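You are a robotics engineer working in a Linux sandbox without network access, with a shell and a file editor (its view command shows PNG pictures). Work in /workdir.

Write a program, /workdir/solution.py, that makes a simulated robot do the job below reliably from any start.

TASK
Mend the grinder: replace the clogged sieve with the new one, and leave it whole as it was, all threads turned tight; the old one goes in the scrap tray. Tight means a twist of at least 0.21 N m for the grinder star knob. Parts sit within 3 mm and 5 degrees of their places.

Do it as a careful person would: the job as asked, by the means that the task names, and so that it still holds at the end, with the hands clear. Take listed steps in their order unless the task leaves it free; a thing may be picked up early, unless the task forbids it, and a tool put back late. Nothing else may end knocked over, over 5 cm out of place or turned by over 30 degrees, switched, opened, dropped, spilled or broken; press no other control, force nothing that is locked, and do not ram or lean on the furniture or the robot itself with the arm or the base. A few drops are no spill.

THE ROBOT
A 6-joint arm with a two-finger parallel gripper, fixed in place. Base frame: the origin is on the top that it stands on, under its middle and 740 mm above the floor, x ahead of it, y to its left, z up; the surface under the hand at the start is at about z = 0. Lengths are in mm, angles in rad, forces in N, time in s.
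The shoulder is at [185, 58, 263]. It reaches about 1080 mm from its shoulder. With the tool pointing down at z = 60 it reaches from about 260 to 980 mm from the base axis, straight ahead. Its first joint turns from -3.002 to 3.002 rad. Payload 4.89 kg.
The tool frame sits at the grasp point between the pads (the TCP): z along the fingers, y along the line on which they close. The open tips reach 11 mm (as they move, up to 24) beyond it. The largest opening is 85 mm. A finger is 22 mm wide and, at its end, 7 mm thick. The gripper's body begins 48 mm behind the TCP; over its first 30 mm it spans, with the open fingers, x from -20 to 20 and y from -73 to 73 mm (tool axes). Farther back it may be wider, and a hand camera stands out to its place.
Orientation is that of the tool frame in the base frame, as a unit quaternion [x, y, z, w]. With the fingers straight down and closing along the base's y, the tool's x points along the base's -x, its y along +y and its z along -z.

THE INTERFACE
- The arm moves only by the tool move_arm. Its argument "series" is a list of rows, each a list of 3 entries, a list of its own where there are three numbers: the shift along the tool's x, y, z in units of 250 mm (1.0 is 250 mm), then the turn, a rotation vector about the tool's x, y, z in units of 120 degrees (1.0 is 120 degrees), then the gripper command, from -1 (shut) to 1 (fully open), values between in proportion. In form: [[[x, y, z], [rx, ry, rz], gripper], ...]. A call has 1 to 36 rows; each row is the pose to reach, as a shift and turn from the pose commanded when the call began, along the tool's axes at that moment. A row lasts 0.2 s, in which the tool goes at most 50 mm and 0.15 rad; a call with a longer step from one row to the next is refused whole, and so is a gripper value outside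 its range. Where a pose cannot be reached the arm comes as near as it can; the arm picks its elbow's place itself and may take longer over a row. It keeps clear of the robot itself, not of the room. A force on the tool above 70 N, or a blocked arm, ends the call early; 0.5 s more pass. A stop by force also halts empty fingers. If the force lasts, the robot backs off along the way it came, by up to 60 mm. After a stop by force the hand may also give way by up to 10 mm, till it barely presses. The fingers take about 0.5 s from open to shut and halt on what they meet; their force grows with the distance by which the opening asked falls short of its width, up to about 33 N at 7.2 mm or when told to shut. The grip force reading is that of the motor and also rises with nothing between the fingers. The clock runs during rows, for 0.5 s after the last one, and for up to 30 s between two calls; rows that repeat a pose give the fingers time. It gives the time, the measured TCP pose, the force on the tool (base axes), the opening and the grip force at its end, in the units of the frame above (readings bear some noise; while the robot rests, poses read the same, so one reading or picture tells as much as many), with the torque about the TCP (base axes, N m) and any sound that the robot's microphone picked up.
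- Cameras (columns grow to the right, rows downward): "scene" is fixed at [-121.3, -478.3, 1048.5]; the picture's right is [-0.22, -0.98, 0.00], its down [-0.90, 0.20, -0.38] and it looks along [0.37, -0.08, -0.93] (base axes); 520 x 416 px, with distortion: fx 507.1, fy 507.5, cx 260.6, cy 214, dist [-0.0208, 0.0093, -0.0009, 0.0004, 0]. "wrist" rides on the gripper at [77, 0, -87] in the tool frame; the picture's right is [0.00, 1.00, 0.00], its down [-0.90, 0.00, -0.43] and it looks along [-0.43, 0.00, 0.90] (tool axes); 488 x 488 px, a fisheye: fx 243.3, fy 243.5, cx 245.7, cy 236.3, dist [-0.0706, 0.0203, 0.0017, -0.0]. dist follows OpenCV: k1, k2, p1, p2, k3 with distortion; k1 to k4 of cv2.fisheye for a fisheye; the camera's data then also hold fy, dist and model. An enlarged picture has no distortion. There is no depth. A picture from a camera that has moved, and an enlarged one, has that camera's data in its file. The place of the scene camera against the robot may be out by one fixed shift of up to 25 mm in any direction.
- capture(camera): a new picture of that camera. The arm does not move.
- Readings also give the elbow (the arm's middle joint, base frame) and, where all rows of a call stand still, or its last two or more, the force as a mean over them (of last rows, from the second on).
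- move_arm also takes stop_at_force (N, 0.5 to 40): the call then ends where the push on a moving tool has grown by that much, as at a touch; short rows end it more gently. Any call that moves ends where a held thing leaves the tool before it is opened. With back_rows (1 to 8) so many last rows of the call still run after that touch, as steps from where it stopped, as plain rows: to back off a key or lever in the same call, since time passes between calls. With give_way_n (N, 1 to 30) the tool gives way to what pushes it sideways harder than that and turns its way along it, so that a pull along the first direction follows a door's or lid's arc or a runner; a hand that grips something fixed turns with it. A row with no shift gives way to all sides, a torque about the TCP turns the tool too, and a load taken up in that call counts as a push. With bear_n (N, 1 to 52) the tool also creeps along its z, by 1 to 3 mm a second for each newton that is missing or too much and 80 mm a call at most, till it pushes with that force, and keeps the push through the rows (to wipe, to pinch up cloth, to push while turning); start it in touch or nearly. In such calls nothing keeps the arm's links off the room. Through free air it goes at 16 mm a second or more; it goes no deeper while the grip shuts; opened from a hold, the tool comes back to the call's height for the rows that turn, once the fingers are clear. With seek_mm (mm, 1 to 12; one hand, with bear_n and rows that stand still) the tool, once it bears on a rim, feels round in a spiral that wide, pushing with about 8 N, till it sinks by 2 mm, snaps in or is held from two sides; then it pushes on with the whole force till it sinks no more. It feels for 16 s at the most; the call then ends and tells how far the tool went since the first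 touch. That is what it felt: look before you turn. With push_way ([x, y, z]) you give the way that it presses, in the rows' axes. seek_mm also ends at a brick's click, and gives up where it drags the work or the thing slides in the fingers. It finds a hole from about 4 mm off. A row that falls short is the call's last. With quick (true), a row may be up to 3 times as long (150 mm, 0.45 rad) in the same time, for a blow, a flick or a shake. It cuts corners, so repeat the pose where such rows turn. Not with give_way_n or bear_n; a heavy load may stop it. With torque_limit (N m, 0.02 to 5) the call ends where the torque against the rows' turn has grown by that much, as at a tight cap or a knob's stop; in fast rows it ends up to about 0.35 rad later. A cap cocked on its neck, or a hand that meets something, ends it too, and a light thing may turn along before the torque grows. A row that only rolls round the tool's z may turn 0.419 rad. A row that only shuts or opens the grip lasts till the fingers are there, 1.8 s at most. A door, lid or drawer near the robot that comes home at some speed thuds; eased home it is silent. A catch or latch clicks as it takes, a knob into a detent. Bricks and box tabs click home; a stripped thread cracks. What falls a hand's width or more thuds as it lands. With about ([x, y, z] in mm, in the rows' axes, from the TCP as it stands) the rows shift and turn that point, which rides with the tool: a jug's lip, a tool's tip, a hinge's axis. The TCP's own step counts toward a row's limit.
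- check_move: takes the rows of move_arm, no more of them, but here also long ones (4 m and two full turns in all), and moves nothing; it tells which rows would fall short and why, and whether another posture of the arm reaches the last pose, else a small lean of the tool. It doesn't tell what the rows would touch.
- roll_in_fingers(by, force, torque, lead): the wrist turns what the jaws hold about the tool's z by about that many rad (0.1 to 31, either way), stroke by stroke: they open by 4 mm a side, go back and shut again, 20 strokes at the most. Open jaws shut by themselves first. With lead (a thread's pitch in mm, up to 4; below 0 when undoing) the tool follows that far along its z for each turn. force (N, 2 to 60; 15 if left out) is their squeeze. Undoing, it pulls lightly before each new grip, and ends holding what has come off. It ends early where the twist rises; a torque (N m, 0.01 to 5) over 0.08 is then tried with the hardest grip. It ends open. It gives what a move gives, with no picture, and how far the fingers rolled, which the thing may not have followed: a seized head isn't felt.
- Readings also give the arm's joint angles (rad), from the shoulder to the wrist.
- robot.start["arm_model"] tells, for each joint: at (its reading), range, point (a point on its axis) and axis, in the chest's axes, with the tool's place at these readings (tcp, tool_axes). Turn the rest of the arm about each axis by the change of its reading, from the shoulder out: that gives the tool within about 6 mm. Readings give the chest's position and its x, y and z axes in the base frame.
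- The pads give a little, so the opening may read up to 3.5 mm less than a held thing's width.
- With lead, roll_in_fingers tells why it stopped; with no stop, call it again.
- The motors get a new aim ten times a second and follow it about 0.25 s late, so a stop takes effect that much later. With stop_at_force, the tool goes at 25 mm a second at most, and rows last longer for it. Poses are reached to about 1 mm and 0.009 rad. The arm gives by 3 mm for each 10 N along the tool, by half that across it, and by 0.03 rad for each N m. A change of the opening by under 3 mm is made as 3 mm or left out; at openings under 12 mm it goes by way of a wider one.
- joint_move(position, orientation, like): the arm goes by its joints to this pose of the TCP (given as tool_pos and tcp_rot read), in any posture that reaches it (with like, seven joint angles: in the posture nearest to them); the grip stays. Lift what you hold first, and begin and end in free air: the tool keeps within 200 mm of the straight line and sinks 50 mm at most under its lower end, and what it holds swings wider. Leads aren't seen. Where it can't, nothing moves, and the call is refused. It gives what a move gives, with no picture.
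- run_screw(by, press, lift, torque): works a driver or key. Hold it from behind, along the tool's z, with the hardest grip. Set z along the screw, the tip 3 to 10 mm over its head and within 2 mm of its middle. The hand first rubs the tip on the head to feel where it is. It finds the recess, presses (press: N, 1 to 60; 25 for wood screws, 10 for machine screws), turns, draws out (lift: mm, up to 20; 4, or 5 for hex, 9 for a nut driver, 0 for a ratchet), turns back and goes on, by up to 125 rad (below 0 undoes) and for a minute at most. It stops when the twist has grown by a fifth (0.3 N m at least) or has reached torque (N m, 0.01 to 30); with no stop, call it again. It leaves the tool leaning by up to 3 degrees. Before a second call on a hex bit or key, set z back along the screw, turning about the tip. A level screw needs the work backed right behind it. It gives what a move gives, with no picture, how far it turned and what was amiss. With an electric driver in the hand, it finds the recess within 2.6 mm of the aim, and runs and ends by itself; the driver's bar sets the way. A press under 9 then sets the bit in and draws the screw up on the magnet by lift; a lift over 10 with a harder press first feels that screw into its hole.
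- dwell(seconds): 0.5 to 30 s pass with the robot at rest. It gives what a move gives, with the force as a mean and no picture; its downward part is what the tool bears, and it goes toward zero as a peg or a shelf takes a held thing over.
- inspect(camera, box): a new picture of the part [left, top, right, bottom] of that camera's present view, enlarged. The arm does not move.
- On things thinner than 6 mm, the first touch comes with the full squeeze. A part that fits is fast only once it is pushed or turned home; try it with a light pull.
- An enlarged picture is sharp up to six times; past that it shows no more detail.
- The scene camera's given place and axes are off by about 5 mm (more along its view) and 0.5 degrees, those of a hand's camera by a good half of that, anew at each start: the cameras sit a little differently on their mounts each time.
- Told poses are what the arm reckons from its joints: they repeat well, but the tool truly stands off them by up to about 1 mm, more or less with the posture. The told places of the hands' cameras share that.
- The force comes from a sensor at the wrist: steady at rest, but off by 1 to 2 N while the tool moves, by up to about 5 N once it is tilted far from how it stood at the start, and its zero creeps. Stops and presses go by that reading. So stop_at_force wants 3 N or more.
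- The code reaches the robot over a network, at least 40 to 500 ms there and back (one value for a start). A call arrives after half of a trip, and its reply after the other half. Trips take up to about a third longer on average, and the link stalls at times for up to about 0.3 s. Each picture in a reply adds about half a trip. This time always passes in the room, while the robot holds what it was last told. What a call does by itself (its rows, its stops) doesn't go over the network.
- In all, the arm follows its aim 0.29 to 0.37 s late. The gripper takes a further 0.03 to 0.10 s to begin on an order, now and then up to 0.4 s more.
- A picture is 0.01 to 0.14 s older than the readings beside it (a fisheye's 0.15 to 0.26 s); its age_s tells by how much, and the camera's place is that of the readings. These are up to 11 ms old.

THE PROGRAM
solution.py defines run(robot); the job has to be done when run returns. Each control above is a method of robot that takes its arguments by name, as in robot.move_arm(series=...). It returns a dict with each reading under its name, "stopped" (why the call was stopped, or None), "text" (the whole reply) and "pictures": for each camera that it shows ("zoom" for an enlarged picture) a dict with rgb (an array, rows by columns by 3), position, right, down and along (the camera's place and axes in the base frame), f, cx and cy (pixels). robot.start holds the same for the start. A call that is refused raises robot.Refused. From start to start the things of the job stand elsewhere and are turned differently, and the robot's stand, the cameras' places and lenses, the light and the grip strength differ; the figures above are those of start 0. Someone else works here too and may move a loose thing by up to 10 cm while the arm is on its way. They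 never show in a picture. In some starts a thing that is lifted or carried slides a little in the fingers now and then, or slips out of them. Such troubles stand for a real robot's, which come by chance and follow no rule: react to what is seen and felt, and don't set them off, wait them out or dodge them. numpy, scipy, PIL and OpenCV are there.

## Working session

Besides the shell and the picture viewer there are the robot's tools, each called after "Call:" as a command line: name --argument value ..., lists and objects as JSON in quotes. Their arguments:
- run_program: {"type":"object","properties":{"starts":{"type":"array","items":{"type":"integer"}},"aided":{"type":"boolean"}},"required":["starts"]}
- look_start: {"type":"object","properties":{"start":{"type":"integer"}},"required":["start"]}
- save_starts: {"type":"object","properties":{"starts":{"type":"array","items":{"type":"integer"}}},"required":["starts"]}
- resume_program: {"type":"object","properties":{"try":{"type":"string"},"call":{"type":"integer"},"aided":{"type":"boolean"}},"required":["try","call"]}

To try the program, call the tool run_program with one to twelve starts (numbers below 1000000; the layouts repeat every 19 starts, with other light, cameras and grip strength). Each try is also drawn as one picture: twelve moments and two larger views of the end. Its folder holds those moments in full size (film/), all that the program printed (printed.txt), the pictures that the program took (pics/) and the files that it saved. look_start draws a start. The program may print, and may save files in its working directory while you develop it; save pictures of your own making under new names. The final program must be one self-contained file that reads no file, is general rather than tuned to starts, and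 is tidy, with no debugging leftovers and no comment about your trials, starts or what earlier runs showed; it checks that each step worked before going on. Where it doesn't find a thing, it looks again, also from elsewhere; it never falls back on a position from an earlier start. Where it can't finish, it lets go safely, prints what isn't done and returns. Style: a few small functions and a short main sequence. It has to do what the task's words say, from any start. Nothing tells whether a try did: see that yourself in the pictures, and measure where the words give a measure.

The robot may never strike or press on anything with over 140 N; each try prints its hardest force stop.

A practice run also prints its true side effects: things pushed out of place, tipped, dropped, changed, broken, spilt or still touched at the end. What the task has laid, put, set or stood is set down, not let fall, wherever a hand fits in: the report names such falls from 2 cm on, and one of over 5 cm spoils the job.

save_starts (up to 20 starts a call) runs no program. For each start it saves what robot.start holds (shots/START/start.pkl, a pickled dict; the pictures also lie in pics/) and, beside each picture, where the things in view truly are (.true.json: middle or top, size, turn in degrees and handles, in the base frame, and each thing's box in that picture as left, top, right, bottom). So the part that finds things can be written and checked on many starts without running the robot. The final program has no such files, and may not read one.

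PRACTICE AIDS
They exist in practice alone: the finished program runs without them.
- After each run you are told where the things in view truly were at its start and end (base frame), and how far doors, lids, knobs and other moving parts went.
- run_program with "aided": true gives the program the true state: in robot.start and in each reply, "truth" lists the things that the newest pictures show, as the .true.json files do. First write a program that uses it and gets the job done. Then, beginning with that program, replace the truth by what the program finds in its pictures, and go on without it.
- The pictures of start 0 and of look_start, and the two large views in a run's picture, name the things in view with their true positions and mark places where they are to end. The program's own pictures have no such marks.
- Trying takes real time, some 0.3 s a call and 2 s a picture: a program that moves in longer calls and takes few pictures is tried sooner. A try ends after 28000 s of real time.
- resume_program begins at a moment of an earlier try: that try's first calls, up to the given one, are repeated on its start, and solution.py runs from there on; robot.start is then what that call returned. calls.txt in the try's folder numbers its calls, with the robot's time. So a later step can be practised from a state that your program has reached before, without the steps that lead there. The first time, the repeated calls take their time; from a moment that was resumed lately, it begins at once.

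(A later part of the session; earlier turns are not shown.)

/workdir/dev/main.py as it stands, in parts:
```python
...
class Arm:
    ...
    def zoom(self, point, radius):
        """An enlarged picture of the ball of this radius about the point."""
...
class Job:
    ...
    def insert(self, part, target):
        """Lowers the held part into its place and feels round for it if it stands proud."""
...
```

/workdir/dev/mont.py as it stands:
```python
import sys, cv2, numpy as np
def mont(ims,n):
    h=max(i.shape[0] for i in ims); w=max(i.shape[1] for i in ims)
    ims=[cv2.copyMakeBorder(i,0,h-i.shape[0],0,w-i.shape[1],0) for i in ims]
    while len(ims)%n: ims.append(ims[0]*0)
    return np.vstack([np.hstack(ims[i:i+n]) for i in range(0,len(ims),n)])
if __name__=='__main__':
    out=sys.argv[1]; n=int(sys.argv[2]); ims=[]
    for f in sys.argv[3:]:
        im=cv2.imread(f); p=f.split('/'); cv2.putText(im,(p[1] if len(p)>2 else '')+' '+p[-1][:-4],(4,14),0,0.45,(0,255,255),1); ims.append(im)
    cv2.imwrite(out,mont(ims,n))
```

Call:
run_program --starts '[10,13,14,15,16,17,18,0,1,3,5,7]' --aided true

```text
start 10: the program ran to its end; ended at 1650 s after 669 calls; force stops 0; side effects: none; picture: runs/016_start10/film.png
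truly, at the start (base frame, mm): new sieve middle [307.0, -420.0, 17.0], turned -101.0 degrees; feed throat middle [253.0, -560.0, 124.0], turned -90.0 degrees; grinder cover middle [268.0, -560.0, 128.0], turned -90.0 degrees; grinder star knob middle [323.0, -560.0, 101.0], turned -90.0 degrees; grinder star knob middle [218.0, -499.0, 101.0], turned -90.0 degrees; grinder star knob middle [218.0, -621.0, 101.0], turned -90.0 degrees; scrap tray top [248.0, -820.0, 4.0], turned -90.0 degrees
truly, at the end (base frame, mm): feed throat middle [252.0, -560.0, 124.0], turned -90.0 degrees; grinder cover middle [268.0, -561.0, 128.0], turned -90.0 degrees; grinder star knob middle [323.0, -560.0, 100.0], turned 22.0 degrees; grinder star knob middle [218.0, -499.0, 100.0], turned -85.0 degrees; grinder star knob middle [218.0, -621.0, 100.0], turned 83.0 degrees; clogged sieve middle [246.0, -821.0, 21.0], turned -30.0 degrees; scrap tray top [248.0, -821.0, 4.0], turned -90.0 degrees; scrap tray middle [248.0, -821.0, 14.0], turned -90.0 degrees
end 1649.5 calls 669 real 694

start 13: the program ran to its end; ended at 1757 s after 751 calls; force stops 0; side effects: none; picture: runs/016_start13/film.png
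truly, at the start (base frame, mm): new sieve middle [438.0, -609.0, 17.0], turned -25.0 degrees; feed throat middle [203.0, -560.0, 124.0], turned -90.0 degrees; grinder cover middle [218.0, -560.0, 128.0], turned -90.0 degrees; grinder star knob middle [273.0, -560.0, 101.0], turned -90.0 degrees; grinder star knob middle [168.0, -499.0, 101.0], turned -90.0 degrees; grinder star knob middle [168.0, -621.0, 101.0], turned -90.0 degrees; scrap tray top [198.0, -820.0, 4.0], turned -90.0 degrees; test strip box middle [528.0, 320.0, 50.0], turned -83.0 degrees; leaflet middle [341.0, -244.0, 133.0], turned -102.0 degrees
truly, at the end (base frame, mm): feed throat middle [203.0, -560.0, 124.0], turned -90.0 degrees; grinder cover middle [218.0, -561.0, 128.0], turned -90.0 degrees; grinder star knob middle [273.0, -560.0, 100.0], turned 161.0 degrees; grinder star knob middle [168.0, -499.0, 100.0], turned -145.0 degrees; grinder star knob middle [168.0, -621.0, 100.0], turned -15.0 degrees; clogged sieve middle [197.0, -821.0, 21.0], turned -29.0 degrees; scrap tray top [198.0, -820.0, 4.0], turned -90.0 degrees; scrap tray middle [198.0, -820.0, 14.0], turned -90.0 degrees
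end 1756.8 calls 751 real 715

start 14: the program ran to its end; ended at 1837 s after 623 calls; force stops 0; side effects: none; picture: runs/016_start14/film.png
truly, at the start (base frame, mm): new sieve middle [506.0, -494.0, 17.0], turned 96.0 degrees; feed throat middle [540.0, -252.0, 124.0], turned -45.0 degrees; grinder cover middle [550.0, -242.0, 128.0], turned -45.0 degrees; grinder star knob middle [589.0, -203.0, 101.0], turned -45.0 degrees; grinder star knob middle [472.0, -234.0, 101.0], turned -45.0 degrees; grinder star knob middle [558.0, -320.0, 101.0], turned -45.0 degrees; scrap tray top [720.0, -440.0, 4.0], turned -45.0 degrees; leaflet middle [512.0, 117.0, 133.0], turned -39.0 degrees
truly, at the end (base frame, mm): feed throat middle [540.0, -253.0, 124.0], turned -46.0 degrees; grinder cover middle [551.0, -242.0, 128.0], turned -45.0 degrees; grinder star knob middle [589.0, -203.0, 100.0], turned 29.0 degrees; grinder star knob middle [472.0, -234.0, 100.0], turned -173.0 degrees; grinder star knob middle [558.0, -320.0, 100.0], turned -157.0 degrees; clogged sieve middle [720.0, -441.0, 21.0], turned 16.0 degrees; scrap tray top [720.0, -440.0, 4.0], turned -45.0 degrees; scrap tray middle [720.0, -440.0, 14.0], turned -45.0 degrees
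end 1836.4 calls 623 real 735

start 15: the program ran to its end; ended at 1753 s after 639 calls; force stops 0; side effects: none; picture: runs/016_start15/film.png
truly, at the start (base frame, mm): new sieve middle [809.0, -212.0, 17.0], turned -12.0 degrees; grinder cover middle [590.0, -268.0, 128.0], turned -180.0 degrees; grinder star knob middle [590.0, -323.0, 101.0], turned -180.0 degrees; grinder star knob middle [651.0, -218.0, 101.0], turned -180.0 degrees; grinder star knob middle [529.0, -218.0, 101.0], turned -180.0 degrees; scrap tray top [330.0, -248.0, 4.0], turned -180.0 degrees; scrap tray middle [330.0, -248.0, 14.0], turned -180.0 degrees
truly, at the end (base frame, mm): feed throat middle [590.0, -253.0, 124.0], turned -180.0 degrees; grinder cover middle [589.0, -268.0, 128.0], turned -180.0 degrees; grinder star knob middle [590.0, -323.0, 100.0], turned -141.0 degrees; grinder star knob middle [651.0, -218.0, 100.0], turned 119.0 degrees; grinder star knob middle [529.0, -218.0, 100.0], turned -128.0 degrees; clogged sieve middle [330.0, -247.0, 21.0], turned 120.0 degrees; scrap tray top [330.0, -248.0, 4.0], turned -180.0 degrees; scrap tray middle [330.0, -248.0, 14.0], turned -180.0 degrees
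end 1752.8 calls 639 real 711

start 16: the program ran to its end; ended at 1597 s after 761 calls; force stops 0; side effects: none; picture: runs/016_start16/film.png
truly, at the start (base frame, mm): new sieve middle [398.0, -606.0, 17.0], turned 155.0 degrees; feed throat middle [203.0, -560.0, 124.0], turned -90.0 degrees; grinder cover middle [218.0, -560.0, 128.0], turned -90.0 degrees; grinder star knob middle [273.0, -560.0, 101.0], turned -90.0 degrees; grinder star knob middle [168.0, -499.0, 101.0], turned -90.0 degrees; grinder star knob middle [168.0, -621.0, 101.0], turned -90.0 degrees; scrap tray top [198.0, -820.0, 4.0], turned -90.0 degrees; leaflet middle [365.0, -243.0, 133.0], turned -75.0 degrees; scrap tray middle [198.0, -820.0, 14.0], turned -90.0 degrees
truly, at the end (base frame, mm): feed throat middle [203.0, -560.0, 124.0], turned -111.0 degrees; grinder cover middle [218.0, -560.0, 128.0], turned -91.0 degrees; grinder star knob middle [273.0, -560.0, 100.0], turned 84.0 degrees; grinder star knob middle [168.0, -499.0, 100.0], turned -11.0 degrees; grinder star knob middle [168.0, -621.0, 100.0], turned 34.0 degrees; clogged sieve middle [197.0, -821.0, 21.0], turned -30.0 degrees; scrap tray top [198.0, -820.0, 4.0], turned -90.0 degrees; scrap tray middle [198.0, -820.0, 14.0], turned -90.0 degrees
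908 pick the feed throat is not in the fingers
end 1597.0 calls 761 real 683

start 17: the program ran to its end; ended at 1902 s after 657 calls; force stops 0; side effects: none; picture: runs/016_start17/film.png
truly, at the start (base frame, mm): new sieve middle [839.0, -120.0, 17.0], turned 130.0 degrees; feed throat middle [590.0, -253.0, 124.0], turned -180.0 degrees; grinder cover middle [590.0, -268.0, 128.0], turned -180.0 degrees; grinder star knob middle [590.0, -323.0, 101.0], turned -180.0 degrees; grinder star knob middle [651.0, -218.0, 101.0], turned -180.0 degrees; grinder star knob middle [529.0, -218.0, 101.0], turned -180.0 degrees; scrap tray top [330.0, -248.0, 4.0], turned -180.0 degrees
truly, at the end (base frame, mm): feed throat middle [590.0, -254.0, 124.0], turned -99.0 degrees; grinder cover middle [590.0, -268.0, 128.0], turned 180.0 degrees; grinder star knob middle [590.0, -323.0, 100.0], turned -68.0 degrees; grinder star knob middle [651.0, -218.0, 100.0], turned 162.0 degrees; grinder star knob middle [529.0, -218.0, 100.0], turned -163.0 degrees; clogged sieve middle [329.0, -248.0, 21.0], turned 119.0 degrees; scrap tray top [330.0, -248.0, 4.0], turned 180.0 degrees; scrap tray middle [330.0, -248.0, 14.0], turned 180.0 degrees
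end 1901.8 calls 657 real 743

start 18: the program ran to its end; ended at 1572 s after 638 calls; force stops 0; side effects: none; picture: runs/016_start18/film.png
truly, at the start (base frame, mm): new sieve middle [465.0, -290.0, 17.0], turned 121.0 degrees; feed throat middle [610.0, -252.0, 124.0], turned -45.0 degrees; grinder cover middle [621.0, -242.0, 128.0], turned -45.0 degrees; grinder star knob middle [660.0, -203.0, 101.0], turned -45.0 degrees; grinder star knob middle [543.0, -234.0, 101.0], turned -45.0 degrees; grinder star knob middle [628.0, -320.0, 101.0], turned -45.0 degrees; scrap tray top [791.0, -440.0, 4.0], turned -45.0 degrees; leaflet middle [537.0, 117.0, 133.0], turned -43.0 degrees
truly, at the end (base frame, mm): feed throat middle [611.0, -252.0, 124.0], turned -45.0 degrees; grinder cover middle [621.0, -242.0, 128.0], turned -45.0 degrees; grinder star knob middle [660.0, -203.0, 100.0], turned -64.0 degrees; grinder star knob middle [543.0, -234.0, 100.0], turned -10.0 degrees; grinder star knob middle [628.0, -320.0, 100.0], turned -16.0 degrees; clogged sieve middle [791.0, -441.0, 21.0], turned 16.0 degrees; scrap tray top [791.0, -440.0, 4.0], turned -45.0 degrees; scrap tray middle [791.0, -440.0, 14.0], turned -45.0 degrees
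end 1572.2 calls 638 real 651

start 0: the program ran to its end; ended at 1666 s after 631 calls; force stops 0; side effects: none; picture: runs/016_start0/film.png
truly, at the start (base frame, mm): new sieve middle [400.0, -652.0, 17.0], turned 114.0 degrees; feed throat middle [253.0, -610.0, 124.0], turned -90.0 degrees; grinder cover middle [268.0, -610.0, 128.0], turned -90.0 degrees; grinder star knob middle [323.0, -610.0, 101.0], turned -90.0 degrees; grinder star knob middle [218.0, -549.0, 101.0], turned -90.0 degrees; grinder star knob middle [218.0, -671.0, 101.0], turned -90.0 degrees; scrap tray top [248.0, -870.0, 4.0], turned -90.0 degrees; leaflet middle [474.0, -296.0, 133.0], turned -97.0 degrees
truly, at the end (base frame, mm): feed throat middle [253.0, -611.0, 124.0], turned -90.0 degrees; grinder cover middle [268.0, -611.0, 128.0], turned -90.0 degrees; grinder star knob middle [323.0, -610.0, 100.0], turned -118.0 degrees; grinder star knob middle [218.0, -549.0, 100.0], turned 71.0 degrees; grinder star knob middle [218.0, -671.0, 100.0], turned 1.0 degrees; clogged sieve middle [248.0, -870.0, 21.0], turned -30.0 degrees; scrap tray top [248.0, -870.0, 4.0], turned -90.0 degrees; scrap tray middle [248.0, -870.0, 14.0], turned -90.0 degrees
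end 1665.6 calls 631 real 679

start 1: the program ran to its end; ended at 1759 s after 630 calls; force stops 0; side effects: none; picture: runs/016_start1/film.png
truly, at the start (base frame, mm): new sieve middle [475.0, -111.0, 17.0], turned -14.0 degrees; grinder cover middle [621.0, -242.0, 128.0], turned -45.0 degrees; grinder star knob middle [660.0, -203.0, 101.0], turned -45.0 degrees; grinder star knob middle [543.0, -234.0, 101.0], turned -45.0 degrees; grinder star knob middle [628.0, -320.0, 101.0], turned -45.0 degrees; scrap tray top [791.0, -440.0, 4.0], turned -45.0 degrees; leaflet middle [618.0, 113.0, 133.0], turned -42.0 degrees
truly, at the end (base frame, mm): feed throat middle [611.0, -253.0, 124.0], turned -55.0 degrees; grinder cover middle [621.0, -242.0, 128.0], turned -45.0 degrees; grinder star knob middle [660.0, -203.0, 100.0], turned -148.0 degrees; grinder star knob middle [543.0, -234.0, 100.0], turned 81.0 degrees; grinder star knob middle [628.0, -320.0, 100.0], turned -172.0 degrees; clogged sieve middle [791.0, -441.0, 21.0], turned 16.0 degrees; scrap tray top [791.0, -440.0, 4.0], turned -45.0 degrees; scrap tray middle [791.0, -440.0, 14.0], turned -45.0 degrees
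end 1759.2 calls 630 real 705

start 3: the program ran to its end; ended at 1063 s after 1109 calls; force stops 0; side effects: none; picture: runs/016_start3/film.png
truly, at the start (base frame, mm): new sieve middle [256.0, -263.0, 17.0], turned 65.0 degrees; feed throat middle [203.0, -510.0, 124.0], turned -90.0 degrees; grinder cover middle [218.0, -510.0, 128.0], turned -90.0 degrees; grinder star knob middle [273.0, -510.0, 101.0], turned -90.0 degrees; grinder star knob middle [168.0, -449.0, 101.0], turned -90.0 degrees; grinder star knob middle [168.0, -571.0, 101.0], turned -90.0 degrees; scrap tray top [198.0, -770.0, 4.0], turned -90.0 degrees; leaflet middle [464.0, -193.0, 133.0], turned -81.0 degrees
truly, at the end (base frame, mm): new sieve middle [256.0, -263.0, 17.0], turned 65.0 degrees; feed throat middle [393.0, -517.0, 14.0], turned 179.0 degrees; grinder cover middle [-82.0, -740.0, 46.0], turned -90.0 degrees; grinder star knob middle [33.0, -651.0, 11.0], turned 155.0 degrees; grinder star knob middle [23.0, -550.0, 11.0], turned -16.0 degrees; grinder star knob middle [142.0, -320.0, 11.0], turned 177.0 degrees; clogged sieve middle [203.0, -510.0, 99.0], turned -90.0 degrees; scrap tray top [198.0, -770.0, 4.0], turned -90.0 degrees; scrap tray middle [198.0, -770.0, 14.0], turned -90.0 degrees
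823 carry stopped in row 13: the held thing left the tool; the commanded pose is
875 pick the feed throat is not in the fingers
923 pick the feed throat is not in the fingers
977 pick the feed throat is not in the fingers
1029 pick the feed throat is not in the fingers
1053 free_place there is no room to put the feed throat down
ion.py", line 876, in g
    try: r=fn(*a,**k)
           ~~^^^^^^^^
  File "solution.py", line 803, in park
    spot = self.free_place(part)
  File "solution.py", line 876, in g
    try: r=fn(*a,**k)
           ~~^^^^^^^^
  File "solution.py", line 639, in free_place
    raise Failure(f"there is no room to put the {part.name} down")
<run_path>.Failure: there is no room to put the feed throat down

end 1053.5 calls 1109 real 491

start 5: the program ran to its end; ended at 1741 s after 644 calls; force stops 0; side effects: none; picture: runs/016_start5/film.png
truly, at the start (base frame, mm): new sieve middle [292.0, -298.0, 17.0], turned -119.0 degrees; feed throat middle [253.0, -610.0, 124.0], turned -90.0 degrees; grinder cover middle [268.0, -610.0, 128.0], turned -90.0 degrees; grinder star knob middle [323.0, -610.0, 101.0], turned -90.0 degrees; grinder star knob middle [218.0, -549.0, 101.0], turned -90.0 degrees; grinder star knob middle [218.0, -671.0, 101.0], turned -90.0 degrees; scrap tray top [248.0, -870.0, 4.0], turned -90.0 degrees; leaflet middle [513.0, -439.0, 133.0], turned -90.0 degrees
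truly, at the end (base frame, mm): feed throat middle [253.0, -610.0, 124.0], turned -90.0 degrees; grinder cover middle [268.0, -610.0, 128.0], turned -90.0 degrees; grinder star knob middle [323.0, -610.0, 100.0], turned 174.0 degrees; grinder star knob middle [218.0, -549.0, 100.0], turned 88.0 degrees; grinder star knob middle [218.0, -671.0, 100.0], turned -75.0 degrees; clogged sieve middle [248.0, -871.0, 21.0], turned -29.0 degrees; scrap tray top [248.0, -870.0, 4.0], turned -90.0 degrees; scrap tray middle [248.0, -870.0, 14.0], turned -90.0 degrees; leaflet middle [513.0, -439.0, 133.0], turned -90.0 degrees
end 1740.6 calls 644 real 706

start 7: the program ran to its end; ended at 1814 s after 780 calls; force stops 0; side effects: none; picture: runs/016_start7/film.png
truly, at the start (base frame, mm): new sieve middle [385.0, -624.0, 17.0], turned 53.0 degrees; feed throat middle [203.0, -560.0, 124.0], turned -90.0 degrees; grinder cover middle [218.0, -560.0, 128.0], turned -90.0 degrees; grinder star knob middle [273.0, -560.0, 101.0], turned -90.0 degrees; grinder star knob middle [168.0, -499.0, 101.0], turned -90.0 degrees; grinder star knob middle [168.0, -621.0, 101.0], turned -90.0 degrees; scrap tray top [198.0, -820.0, 4.0], turned -90.0 degrees
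truly, at the end (base frame, mm): feed throat middle [203.0, -560.0, 124.0], turned -90.0 degrees; grinder cover middle [218.0, -561.0, 128.0], turned -90.0 degrees; grinder star knob middle [273.0, -560.0, 100.0], turned 12.0 degrees; grinder star knob middle [168.0, -499.0, 100.0], turned -16.0 degrees; grinder star knob middle [168.0, -621.0, 100.0], turned 38.0 degrees; clogged sieve middle [197.0, -821.0, 21.0], turned -30.0 degrees; scrap tray top [198.0, -820.0, 4.0], turned -90.0 degrees; scrap tray middle [198.0, -820.0, 14.0], turned -90.0 degrees
end 1813.8 calls 780 real 743
```

```bash
cd /workdir/runs/016_start3; awk '$1>795 && $1<885' log.txt | grep -v "= search\|settle" | cut -c1-220 | head -60
```

```text
  809.4     view 49 truth [(' throat', [203.0, -510.0, 124.0], -90.0, 0), ('d sieve', [203.0, -510.0, 99.0], -90.0, 0)]
  809.4     = refine [v49] -> [0.98 <202.9 -509.0 110.0 y-90.0 l0.0>]
  809.4    = examine  -> True
  809.4   > grasp  feed throat@<202.9 -509.0 110.0 y-90.0 l0.0>
  811.0    #493 move  p[203.4, -509.5, 206.2] F[0.4, -0.3, 0.5] T0.01 w38.9  
  814.9    #495 move {'stop_at_force': 6} p[202.9, -509.0, 146.0] F[0.3, 0.0, 0.4] T0.02 w38.9  
  816.2   #496 move  p[202.9, -509.0, 146.0] F[0.8, 0.3, 0.6] T0.02 w21.6  
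  818.8   #497 move {'stop_at_force': 20} p[202.8, -508.9, 186.2] F[0.5, 0.4, -0.3] T-0.01 w21.6  
  818.8   > measure_hold  feed throat@<202.9 -509.0 110.0 y-90.0 l0.0>
  818.8    view 50 truth [(' throat', [203.0, -509.0, 164.0], -90.0, 0), ('d sieve', [203.0, -510.0, 99.0], -90.0, 0)]
  818.8    = refine [v50] -> [0.65 <203.5 -508.6 150.9 y-89.9 l0.1>]
  818.8  > set_down  feed throat@<202.9 -509.0 110.0 y-90.0 l0.0> <403.1 -519.1 0.0 y-90.0 l0.0> 0.52
  818.8   > carry  feed throat@<202.9 -509.0 110.0 y-90.0 l0.0> <403.1 -519.1 0.0 y-90.0 l0.0> 0.52 50
  823.2    #500 move  p[403.1, -518.9, 230.3] F[0.4, -0.2, 0.3] T0.00 w0.0 stopped in row 13: the held thing left the tool; the command ['heard: thud']
  823.2   ! carry Mishap: stopped in row 13: the held thing left the tool; the commanded pose is now the measured one
  823.2  ! set_down Mishap: stopped in row 13: the held thing left the tool; the commanded pose is now the measured one
  823.2 ! park Mishap: stopped in row 13: the held thing left the tool; the commanded pose is now the measured one
  823.2 > recover 
  825.8  #501 move {'stop_at_force': 20} p[402.9, -518.5, 270.5] F[0.5, -0.7, 0.4] T-0.01 w0.0  
  827.5  #502 move  p[402.9, -518.5, 270.6] F[0.8, -0.4, 0.3] T-0.01 w85.3  
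  827.5 > park  feed throat@<202.9 -509.0 110.0 y-90.0 l0.0>
  827.5  > survey 
  832.6   view 51 truth [('d sieve', [203.0, -510.0, 99.0], -90.0, 0), ('ar knob', [23.0, -550.0, 11.0], -16.0, 0)]
  839.2   view 52 truth [('d sieve', [203.0, -510.0, 99.0], -90.0, 0), ('ar knob', [23.0, -550.0, 11.0], -16.0, 0)]
  845.9   view 53 truth [('d sieve', [203.0, -510.0, 99.0], -90.0, 0), ('ar knob', [23.0, -550.0, 11.0], -16.0, 0)]
  845.9  = survey  -> [v51 v52 v53]
  845.9  > free_place  feed throat@<202.9 -509.0 110.0 y-90.0 l0.0>
  845.9  = free_place  -> <343.1 -689.1 0.0 y-90.0 l0.0>
  845.9  > pick  feed throat@<202.9 -509.0 110.0 y-90.0 l0.0>
  845.9   > locate  feed throat@<202.9 -509.0 110.0 y-90.0 l0.0>
  845.9    > examine  feed throat@<202.9 -509.0 110.0 y-90.0 l0.0>
  861.5     view 54 truth [('d sieve', [203.0, -510.0, 99.0], -90.0, 0), ('ar knob', [23.0, -550.0, 11.0], -16.0, 0)]
  861.5     = refine [v54] -> [0.45 <200.3 -503.2 112.2 y-90.0 l0.0>]
  861.5    = examine  -> True
  861.5   > grasp  feed throat@<200.3 -503.2 112.2 y-90.0 l0.0>
  863.2    #618 move  p[203.1, -508.8, 206.4] F[0.1, -0.5, 0.8] T0.02 w38.1  
  872.9    #625 move {'stop_at_force': 6} p[200.3, -502.8, 149.1] F[-0.1, -0.3, 0.6] T0.03 w38.1  
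  875.6   #627 move  p[200.3, -502.8, 149.1] F[-0.1, -0.5, 0.1] T0.02 w0.0  
  875.6  ! pick Mishap: the feed throat is not in the fingers
  875.6 ! park Mishap: the feed throat is not in the fingers
  875.6 > recover 
  878.2  #628 move {'stop_at_force': 20} p[200.1, -502.8, 188.3] F[0.6, 0.5, 0.2] T-0.02 w0.0  
  879.9  #629 move  p[200.1, -502.8, 188.2] F[0.5, 0.6, 0.1] T-0.02 w85.3  
  879.9 > park  feed throat@<200.3 -503.2 112.2 y-90.0 l0.0>
  879.9  > survey 
```

```bash
cd /workdir/runs/016_start16; awk '$1>890 && $1<940' log.txt | grep -v "= search\|settle" | cut -c1-220 | head -40; cat /workdir/dev/vm.py
```

```text
  890.9   view 64 truth [('w sieve', [203.0, -559.0, 99.0], -75.0, 0), ('ar knob', [23.0, -550.0, 11.0], 25.0, 0)]
  890.9   = refine [v64] -> [0.70 <202.6 -559.0 81.3 y-89.9 l0.0>]
  890.9  = examine  -> True
  890.9 > fit  feed throat@<92.9 -729.0 -0.0 y160.1 l0.0>
  890.9  > pick  feed throat@<92.9 -729.0 -0.0 y160.1 l0.0>
  890.9   > locate  feed throat@<92.9 -729.0 -0.0 y160.1 l0.0>
  890.9    > examine  feed throat@<92.9 -729.0 -0.0 y160.1 l0.0>
  897.3     view 65 truth [(' throat', [93.0, -730.0, 14.0], 160.0, 0), ('ar knob', [33.0, -649.0, 11.0], 163.0, 0)]
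  897.3     = refine [v65] -> [0.99 <92.9 -728.9 0.4 y160.1 l0.0>]
  897.3    = examine  -> True
  897.3   > grasp  feed throat@<92.9 -728.9 0.4 y160.1 l0.0>
  898.6    #500 move  p[91.2, -729.0, 97.0] F[-0.2, 0.1, -0.5] T0.01 w38.9  
  907.5    #507 move {'stop_at_force': 6} p[93.2, -729.0, 37.2] F[-0.1, 0.9, -0.2] T0.00 w38.9  
  908.8   #508 move  p[93.2, -729.0, 37.2] F[-0.2, 0.5, -0.3] T0.00 w0.0  
  908.8  ! pick Mishap: the feed throat is not in the fingers
  908.8 ! fit Mishap: the feed throat is not in the fingers
  908.8 > recover 
  911.2  #509 move {'stop_at_force': 20} p[93.0, -729.3, 77.3] F[-0.2, 0.1, -0.6] T-0.01 w0.0  
  912.8  #510 move  p[93.0, -729.3, 77.2] F[0.0, 0.1, -0.5] T-0.02 w85.3  
  912.8 > fit  feed throat@<92.9 -728.9 0.4 y160.1 l0.0>
  912.8  > pick  feed throat@<92.9 -728.9 0.4 y160.1 l0.0>
  912.8   > locate  feed throat@<92.9 -728.9 0.4 y160.1 l0.0>
  912.8    > examine  feed throat@<92.9 -728.9 0.4 y160.1 l0.0>
  913.9     view 66 truth [(' throat', [8.0, -697.0, 14.0], 160.0, 0), ('ar knob', [33.0, -649.0, 11.0], 163.0, 0)]
  913.9     = refine [v66] -> [0.02 <84.7 -719.0 0.4 y160.1 l0.0>]
  913.9    = examine  -> False
  913.9    > hunt  feed throat@<92.9 -728.9 0.4 y160.1 l0.0>
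  913.9     > survey  [202.825, -559.241, 0.0] 330
  918.9      view 67 truth [('w sieve', [203.0, -559.0, 99.0], -75.0, 0), ('ar knob', [23.0, -550.0, 11.0], 25.0, 0)]
  925.1      view 68 truth [('w sieve', [203.0, -559.0, 99.0], -75.0, 0), ('ar knob', [23.0, -550.0, 11.0], 25.0, 0)]
  931.1      view 69 truth [('w sieve', [203.0, -559.0, 99.0], -75.0, 0), ('ar knob', [23.0, -550.0, 11.0], 25.0, 0)]
  931.1     = survey  -> [v67 v68 v69]
  931.1     > examine  feed throat@<7.8 -697.2 0.0 y160.1 l0.0>
import sys,pickle,cv2,numpy as np
sys.path.insert(0,'/workdir/dev')
from mont import mont
out=sys.argv[1]; n=int(sys.argv[2]); ims=[]
for f in sys.argv[3:]:
    r=pickle.load(open(f,'rb')); c=list(r['pictures'].values())[0] if 'pictures' in r else r
    im=np.ascontiguousarray(c['rgb'][...,::-1]); p=f.split('/'); cv2.putText(im,p[-2]+' '+p[-1][:-4],(4,14),0,0.45,(0,255,255),1); ims.append(im)
cv2.imwrite(out,mont(ims,n))
```

```bash
cd /workdir/runs/016_start0; tail -42 log.txt | grep -v "= search" | cut -c1-200; ls /workdir/dev /workdir/*.png 2>/dev/null | head -60
```

```text
 1486.1   > carry  star knob 3@<84.0 -521.3 0.5 y-74.6 l0.0> <218.6 -671.5 96.0 y0.0 l0.0> -2.10 36
 1494.1    > measure_hold  star knob 3@<84.0 -521.3 0.5 y-74.6 l0.0>
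 1494.1     view 83 truth [('ar knob', [219.0, -672.0, 141.0], 27.0, 0), (' throat', [253.0, -611.0, 124.0], -90.0, 0)]
 1494.1     = refine [v83] -> [0.85 <219.2 -673.3 131.6 y45.5 l0.3>]
 1497.0    settle 1 miss [0.0, 0.2, -0.3]
 1497.0   = carry  -> <218.3 -669.5 124.5 y-120.1 l1.9>
 1499.1   #597 move {'stop_at_force': 6} p[218.0, -669.1, 133.3] F[1.3, -0.4, -0.5] T-0.03 w30.0  
 1499.1   settle 0 miss [0.3, -0.2, 0.2]
 1500.7   #598 move {'stop_at_force': 8} p[218.1, -669.5, 124.9] F[1.5, -0.8, 0.9] T-0.03 w30.0 stopped in row 2: the force on the tool changed by as much a 
 1500.7  > screw_tight  star knob 3@<218.6 -671.5 96.0 y0.0 l0.0>
 1505.6   #601 move  p[219.0, -669.5, 124.7] F[1.5, -1.0, -0.8] T-0.05 w36.7  
 1510.6   settle 3 miss [0.0, -0.3, 0.2]
 1522.0   #606 move {'torque_limit': 0.33} p[217.4, -671.2, 124.0] F[-2.8, 0.9, 0.4] T-0.02 w29.6  
 1534.0   #607 move {'torque_limit': 0.33} p[217.4, -671.2, 124.2] F[-2.0, 0.6, -0.2] T0.01 w30.8  
 1546.1   #608 move {'torque_limit': 0.33} p[217.5, -671.1, 123.8] F[-2.7, 0.8, -0.1] T-0.01 w30.8  
 1558.1   #609 move {'torque_limit': 0.33} p[217.4, -671.2, 123.9] F[-2.3, 1.2, -0.1] T-0.01 w30.4  
 1570.4   #610 move {'torque_limit': 0.33} p[217.6, -671.1, 124.3] F[-1.9, 0.9, -0.2] T0.00 w29.6  
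 1582.5   #611 move {'torque_limit': 0.33} p[217.5, -671.0, 124.0] F[-3.3, 2.0, 1.3] T-0.01 w30.4  
 1594.9   #612 move {'torque_limit': 0.33} p[217.5, -671.0, 123.8] F[-2.9, 0.5, 0.4] T0.00 w30.8  
 1600.2   #613 move {'torque_limit': 0.33} p[217.6, -671.1, 123.8] F[-2.5, -1.2, 0.2] T0.00 w30.4  
 1604.6   #614 move {'torque_limit': 0.33} p[217.6, -671.0, 123.6] F[-2.5, 1.1, 0.4] T-0.03 w29.6  
 1609.5   #615 move {'torque_limit': 0.33} p[217.6, -671.0, 123.5] F[-2.6, 1.3, 0.2] T0.01 w30.8  
 1614.0   #616 move {'torque_limit': 0.33} p[217.7, -670.9, 124.3] F[-2.8, 0.7, 1.0] T-0.01 w30.8  
 1618.7   #617 move {'torque_limit': 0.33} p[217.8, -671.0, 124.2] F[-1.5, 0.4, 0.8] T-0.01 w30.0  
 1623.2   #618 move {'torque_limit': 0.33} p[217.5, -671.0, 124.2] F[-2.6, 1.0, -0.1] T-0.01 w30.0  
 1628.1   #619 move {'torque_limit': 0.33} p[217.5, -671.2, 124.2] F[-2.0, -0.2, 0.4] T-0.01 w30.8  
 1632.3   #620 move {'torque_limit': 0.33} p[217.6, -671.0, 124.1] F[-1.6, -1.1, 0.0] T-0.01 w30.8  
 1636.7   #621 move {'torque_limit': 0.33} p[217.6, -671.0, 123.8] F[-1.9, -0.4, 0.0] T-0.01 w29.6  
 1641.2   #622 move {'torque_limit': 0.33} p[217.5, -671.1, 123.7] F[-2.4, 0.1, 1.1] T-0.01 w30.4  
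 1645.7   #623 move {'torque_limit': 0.33} p[217.5, -671.1, 123.7] F[-1.2, 0.7, 0.8] T0.00 w30.8  
 1650.1   #624 move {'torque_limit': 0.33} p[217.6, -671.1, 123.6] F[-2.1, -0.2, 0.3] T-0.01 w30.8  
 1655.1   #625 move {'torque_limit': 0.33} p[217.7, -670.9, 123.8] F[1.1, -1.3, 0.8] T-0.18 w29.6 stopped in row 14: the torque grew by the amount asked; the  
 1658.1   #626 move {'torque_limit': 0.33} p[218.1, -670.8, 123.9] F[-0.7, -0.7, 1.0] T-0.39 w29.6 stopped in row 8: the torque grew by the amount asked; the c 
 1658.1   > release  star knob 3@<218.6 -671.5 90.0 y0.0 l0.0> 7
 1659.5    #627 move  p[218.1, -670.8, 123.9] F[1.6, -1.3, 0.4] T-0.04 w36.7  
 1661.8    #628 move {'stop_at_force': 10} p[218.3, -670.5, 153.7] F[1.5, -1.2, 0.2] T-0.05 w36.7  
 1661.8  > examine  star knob 3@<218.6 -671.5 90.0 y0.0 l0.0>
 1663.3   view 84 truth [('ar knob', [218.0, -671.0, 100.0], 1.0, 0), (' throat', [253.0, -611.0, 124.0], -90.0, 0)]
 1663.3   = refine [v84] -> [0.86 <218.6 -671.6 90.7 y18.5 l0.0>]
 1663.3  = examine  -> True
/workdir/dev:
M2.npy
a.png
b.png
b.sh
c.png
hook.py
lib0.py
lib1.py
m1.py
main.py
models.py
mont.py
o1.py
o2.py
o3.py
o4.py
o5.py
o6.py
o7.py
sc_a.png
sc_b.png
t1.py
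t2.py
t3.py
t4.py
t5.py
t6.py
u.py
vis.py
vm.py
wr_a.png
wr_b.png
```

```bash
cd /workdir/dev; cat > x1.py <<'EOF'
import numpy as np
def run(robot):
    def mv(rz,g,n=2,**k):
        return robot.move_arm(series=[[[0,0,0],[0,0,rz/np.radians(120)],g]]*n,**k)
    def yaw():
        r=robot.capture(camera='wrist'); p=np.array(r['tool_pos'])
        T=[t for t in r['truth'] if 'knob' in t['name']]; T.sort(key=lambda t:np.hypot(*(t['centre']-p)[:2]))
        return T[0]['yaw']
    from scipy.spatial.transform import Rotation as R
    def h(r): m=R.from_quat(r['tcp_rot']).as_matrix(); return round(np.degrees(np.arctan2(m[1,0],m[0,0])),1)
    op=37/42.5-1
    r=mv(0,op); print('open',h(r),r['torque'],yaw())
    r=mv(-0.1,op); r=mv(0,-1); print('shut',h(r),r['torque'],yaw())
    for i in range(14):
        r=mv(0.025,-1,3); print(h(r),r['torque'][2],yaw(),end=' | ')
    print()
    r=mv(0,op); r=mv(0,-1); print('shut',h(r),r['torque'],yaw())
    for i in range(22):
        r=mv(-0.03,-1,3); print(h(r),r['torque'][2],yaw(),end=' | ')
EOF
cp x1.py ../solution.py
```

```text
(no output)
```

Call:
resume_program --try "016_start0" --call 626 --aided true

```text
start 0: the program crashed; ended at 1660 s after 2 calls; force stops 0; side effects: none; picture: runs/017_start0/film.png
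truly, at the start (base frame, mm): new sieve middle [400.0, -652.0, 17.0], turned 114.0 degrees; feed throat middle [253.0, -610.0, 124.0], turned -90.0 degrees; grinder cover middle [268.0, -610.0, 128.0], turned -90.0 degrees; grinder star knob middle [323.0, -610.0, 101.0], turned -90.0 degrees; grinder star knob middle [218.0, -549.0, 101.0], turned -90.0 degrees; grinder star knob middle [218.0, -671.0, 101.0], turned -90.0 degrees; scrap tray top [248.0, -870.0, 4.0], turned -90.0 degrees; leaflet middle [474.0, -296.0, 133.0], turned -97.0 degrees
truly, at the end (base frame, mm): grinder cover middle [268.0, -611.0, 128.0], turned -90.0 degrees; grinder star knob middle [218.0, -671.0, 100.0], turned 1.0 degrees; clogged sieve middle [248.0, -870.0, 21.0], turned -30.0 degrees; scrap tray top [248.0, -870.0, 4.0], turned -90.0 degrees; scrap tray middle [248.0, -870.0, 14.0], turned -90.0 degrees
Traceback (most recent call last):
  File "solution.py", line 12, in run
    r=mv(0,op); print('open',h(r),r['torque'],yaw())
                                              ~~~^^
  File "solution.py", line 6, in yaw
    r=robot.capture(camera='wrist'); p=np.array(r['tool_pos'])
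                                                ~^^^^^^^^^^^^
KeyError: 'tool_pos'
```

```bash
cd /workdir/dev; sed -i "s/r=robot.capture(camera='wrist'); p=np.array(r\['tool_pos'\])/r=robot.capture(camera='wrist'); p=np.array([218,-671,124])/" x1.py; cp x1.py ../solution.py
```

```text
(no output)
```

Call:
resume_program --try "016_start0" --call 626 --aided true

```text
start 0: the program ran to its end; ended at 1732 s after 80 calls; force stops 0; side effects: gm knob3 is still touched; picture: runs/018_start0/film.png
truly, at the start (base frame, mm): new sieve middle [400.0, -652.0, 17.0], turned 114.0 degrees; feed throat middle [253.0, -610.0, 124.0], turned -90.0 degrees; grinder cover middle [268.0, -610.0, 128.0], turned -90.0 degrees; grinder star knob middle [323.0, -610.0, 101.0], turned -90.0 degrees; grinder star knob middle [218.0, -549.0, 101.0], turned -90.0 degrees; grinder star knob middle [218.0, -671.0, 101.0], turned -90.0 degrees; scrap tray top [248.0, -870.0, 4.0], turned -90.0 degrees; leaflet middle [474.0, -296.0, 133.0], turned -97.0 degrees
truly, at the end (base frame, mm): grinder cover middle [268.0, -611.0, 128.0], turned -90.0 degrees; grinder star knob middle [323.0, -610.0, 100.0], turned -118.0 degrees; grinder star knob middle [218.0, -671.0, 100.0], turned 15.0 degrees; clogged sieve middle [248.0, -870.0, 21.0], turned -30.0 degrees; scrap tray top [248.0, -870.0, 4.0], turned -90.0 degrees; scrap tray middle [248.0, -870.0, 14.0], turned -90.0 degrees
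open -106.6 [0.22, 0.2, -0.05] 1.0
shut -100.7 [0.11, -0.24, -0.21] 1.0
-102.1 0.11 1.0 | -103.4 -0.04 1.0 | -105.0 -0.04 1.0 | -106.1 0.11 0.0 | -107.4 0.2 0.0 | -108.8 0.1 -1.0 | -110.1 0.13 -2.0 | -111.6 0.26 -3.0 | -113.0 0.25 -4.0 | -114.4 0.19 -5.0 | -115.8 0.2 -6.0 | -117.2 0.39 -7.0 | -118.5 0.32 -8.0 | -120.3 0.45 -10.0 | 
shut -120.7 [-0.09, 0.01, 0.12] -10.0
-119.3 -0.13 -10.0 | -117.8 -0.26 -9.0 | -116.0 -0.29 -8.0 | -114.0 -0.37 -7.0 | -112.7 -0.25 -6.0 | -110.9 -0.31 -4.0 | -109.0 -0.35 -3.0 | -107.2 -0.2 -1.0 | -105.5 -0.28 1.0 | -103.6 -0.33 2.0 | -102.0 -0.23 4.0 | -100.2 -0.22 6.0 | -98.8 -0.17 7.0 | -96.6 -0.12 9.0 | -95.3 -0.13 11.0 | -93.2 -0.09 13.0 | -92.8 -0.21 14.0 | -92.3 -0.09 14.0 | -91.9 -0.12 14.0 | -91.9 -0.12 15.0 | -91.7 -0.1 15.0 | -91.3 -0.17 15.0 |
```

```bash
cd /workdir/dev; cat > x1.py <<'EOF'
import numpy as np
from scipy.spatial.transform import Rotation as R
def run(robot):
    U=np.radians(120)
    def rows(l,**k):
        return robot.move_arm(series=[[[0,0,0],[0,0,a/U],g] for a,g in l],**k)
    def yaw():
        r=robot.capture(camera='wrist'); p=np.array([218,-671,124])
        T=[t for t in r['truth'] if 'knob' in t['name']]; T.sort(key=lambda t:np.hypot(*(t['centre']-p)[:2]))
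        return T[0]['yaw']
    def h(r): m=R.from_quat(r['tcp_rot']).as_matrix(); return round(np.degrees(np.arctan2(m[1,0],m[0,0])),1)
    op=37/42.5-1
    def to(deg):
        r=rows([(0,op)]*2); d=-np.radians(deg-h(r)); return rows([(d*f,op) for f in (.33,.66,1,1)])
    to(-135); r=rows([(0,-1)]*2+[(-0.1*i,-1) for i in range(1,6)]+[(-0.5,-1)]); print('undone',h(r),r['torque'][2],yaw())
    for lim in (0.1,0.15,0.2,0.25,0.3,0.35,0.4,0.45,0.5,0.55,0.6):
        r0=to(-105); r1=rows([(0,-1)]*2); y1=yaw()
        r=rows([(0.02*i,-1) for i in range(1,30)],torque_limit=max(0.03,lim-(r1['torque'][2]-r0['torque'][2])))
        print(lim,'T0',r0['torque'][2],'shut',r1['torque'][2],r1['gripper_width'],y1,'end',h(r),r['torque'][2],r['gripper_width'],(r['stopped'] or '')[11:17],'knob',yaw(),'crack' in r['text'])
    to(-120)
EOF
cp x1.py ../solution.py
```

```text
(no output)
```

Call:
resume_program --try "016_start0" --call 626 --aided true

```text
start 0: the program ran to its end; ended at 1774 s after 72 calls; force stops 0; side effects: none; picture: runs/019_start0/film.png
truly, at the start (base frame, mm): new sieve middle [400.0, -652.0, 17.0], turned 114.0 degrees; feed throat middle [253.0, -610.0, 124.0], turned -90.0 degrees; grinder cover middle [268.0, -610.0, 128.0], turned -90.0 degrees; grinder star knob middle [323.0, -610.0, 101.0], turned -90.0 degrees; grinder star knob middle [218.0, -549.0, 101.0], turned -90.0 degrees; grinder star knob middle [218.0, -671.0, 101.0], turned -90.0 degrees; scrap tray top [248.0, -870.0, 4.0], turned -90.0 degrees; leaflet middle [474.0, -296.0, 133.0], turned -97.0 degrees
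truly, at the end (base frame, mm): grinder cover middle [268.0, -611.0, 128.0], turned -90.0 degrees; grinder star knob middle [218.0, -671.0, 100.0], turned -25.0 degrees; clogged sieve middle [248.0, -870.0, 21.0], turned -30.0 degrees; scrap tray top [248.0, -870.0, 4.0], turned -90.0 degrees; scrap tray middle [248.0, -870.0, 14.0], turned -90.0 degrees
undone -106.1 -0.07 29.0
0.1 T0 -0.03 shut -0.04 30.8 29.0 end -111.6 -0.12 30.4 row 7: knob 23.0 False
0.15 T0 -0.03 shut -0.03 30.8 23.0 end -108.2 -0.05 30.8 row 4: knob 19.0 False
0.2 T0 -0.04 shut -0.03 30.8 19.0 end -110.8 -0.16 30.8 row 6: knob 14.0 False
0.25 T0 -0.04 shut -0.03 30.8 14.0 end -109.4 -0.21 30.8 row 5: knob 10.0 False
0.3 T0 -0.04 shut 0.04 30.4 10.0 end -105.8 -0.13 30.4 row 3: knob 9.0 False
0.35 T0 -0.03 shut 0.01 30.4 9.0 end -116.1 -0.23 30.4 row 12 knob -2.0 False
0.4 T0 -0.03 shut -0.2 30.0 -2.0 end -120.4 -0.2 29.6 row 16 knob -11.0 False
0.45 T0 -0.04 shut -0.16 30.8 -11.0 end -121.1 -0.11 29.6 row 16 knob -12.0 False
0.5 T0 -0.03 shut 0.1 30.8 -12.0 end -121.2 -0.16 29.6 row 16 knob -13.0 False
0.55 T0 -0.03 shut -0.19 30.8 -13.0 end -137.1 0.51 30.4  knob -23.0 False
0.6 T0 -0.02 shut 0.02 30.4 -23.0 end -135.7 0.06 30.0 row 29 knob -25.0 False
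```

```bash
cd /workdir/runs/016_start16; python3 /workdir/dev/vm.py /workdir/dev/a.png 3 ../016_start16/v067.pkl ../016_start16/v068.pkl ../016_start16/v069.pkl ../016_start16/v065.pkl ../016_start16/v064.pkl ../016_start0/v083.pkl; python3 -c "
import cv2; print(cv2.imread('/workdir/dev/a.png').shape)"
```

```text
(976, 1464, 3)
```

View /workdir/dev/a.png

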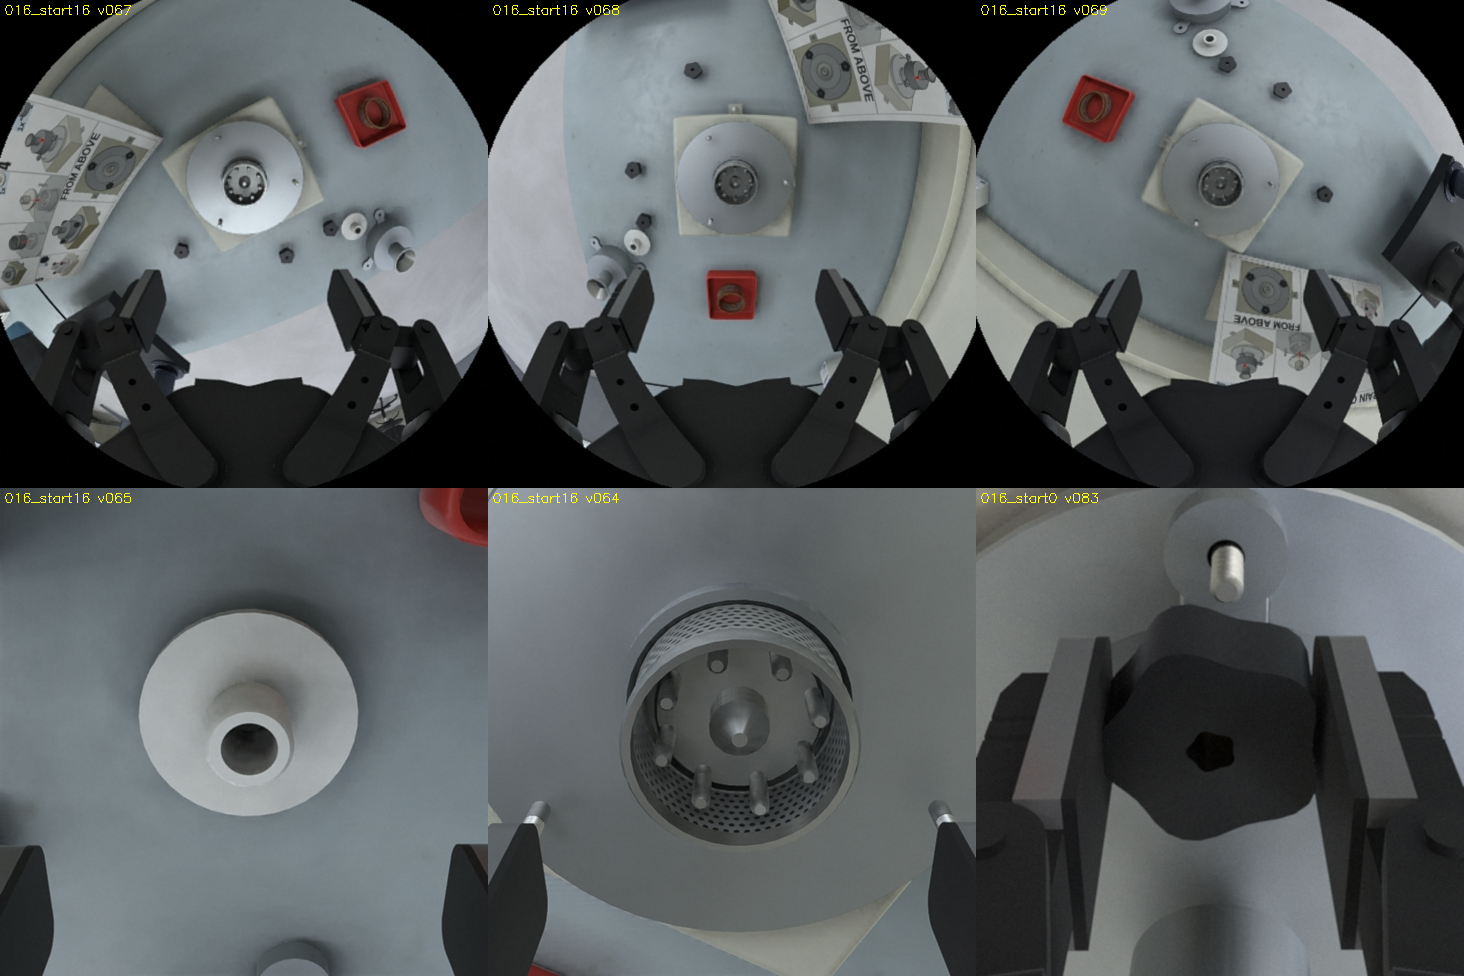

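```bash
cd /workdir/runs; ls; for d in 001* 002* 003*; do echo $d $(ls $d/pics 2>/dev/null | grep -c png); done; ls 001*/pics 002*/pics | head -40
```

```text
002_start2
003_start2
004_start2
005_start2
006_start2
007_start2
008_start2
009_start2
010_start2
011_start2
012_start2
013_start0
013_start1
013_start10
013_start11
013_start12
013_start3
013_start4
013_start5
013_start6
013_start7
013_start8
013_start9
014_start10
014_start3
015_start2
015_start4
016_start0
016_start1
016_start10
016_start13
016_start14
016_start15
016_start16
016_start17
016_start18
016_start3
016_start5
016_start7
017_start0
018_start0
019_start0
001* 0
002_start2 12
003_start2 5
002_start2/pics:
000_scene.json
000_scene.png
000_wrist.json
000_wrist.png
001_zoom.json
001_zoom.png
002_zoom.json
002_zoom.png
003_zoom.json
003_zoom.png
004_zoom.json
004_zoom.png
005_zoom.json
005_zoom.png
006_zoom.json
006_zoom.png
007_zoom.json
007_zoom.png
008_zoom.json
008_zoom.png
009_zoom.json
009_zoom.png
010_zoom.json
010_zoom.pngls: cannot access '001*/pics': No such file or directory
```

```bash
cd /workdir; python3 - <<'EOF'
import cv2,glob,sys
sys.path.insert(0,'dev')
from mont import mont
fs=sorted(glob.glob('runs/002_start2/pics/*zoom.png'))[:6]
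cv2.imwrite('dev/a.png',mont([cv2.imread(f) for f in fs],3))
EOF
```

```text
(no output)
```

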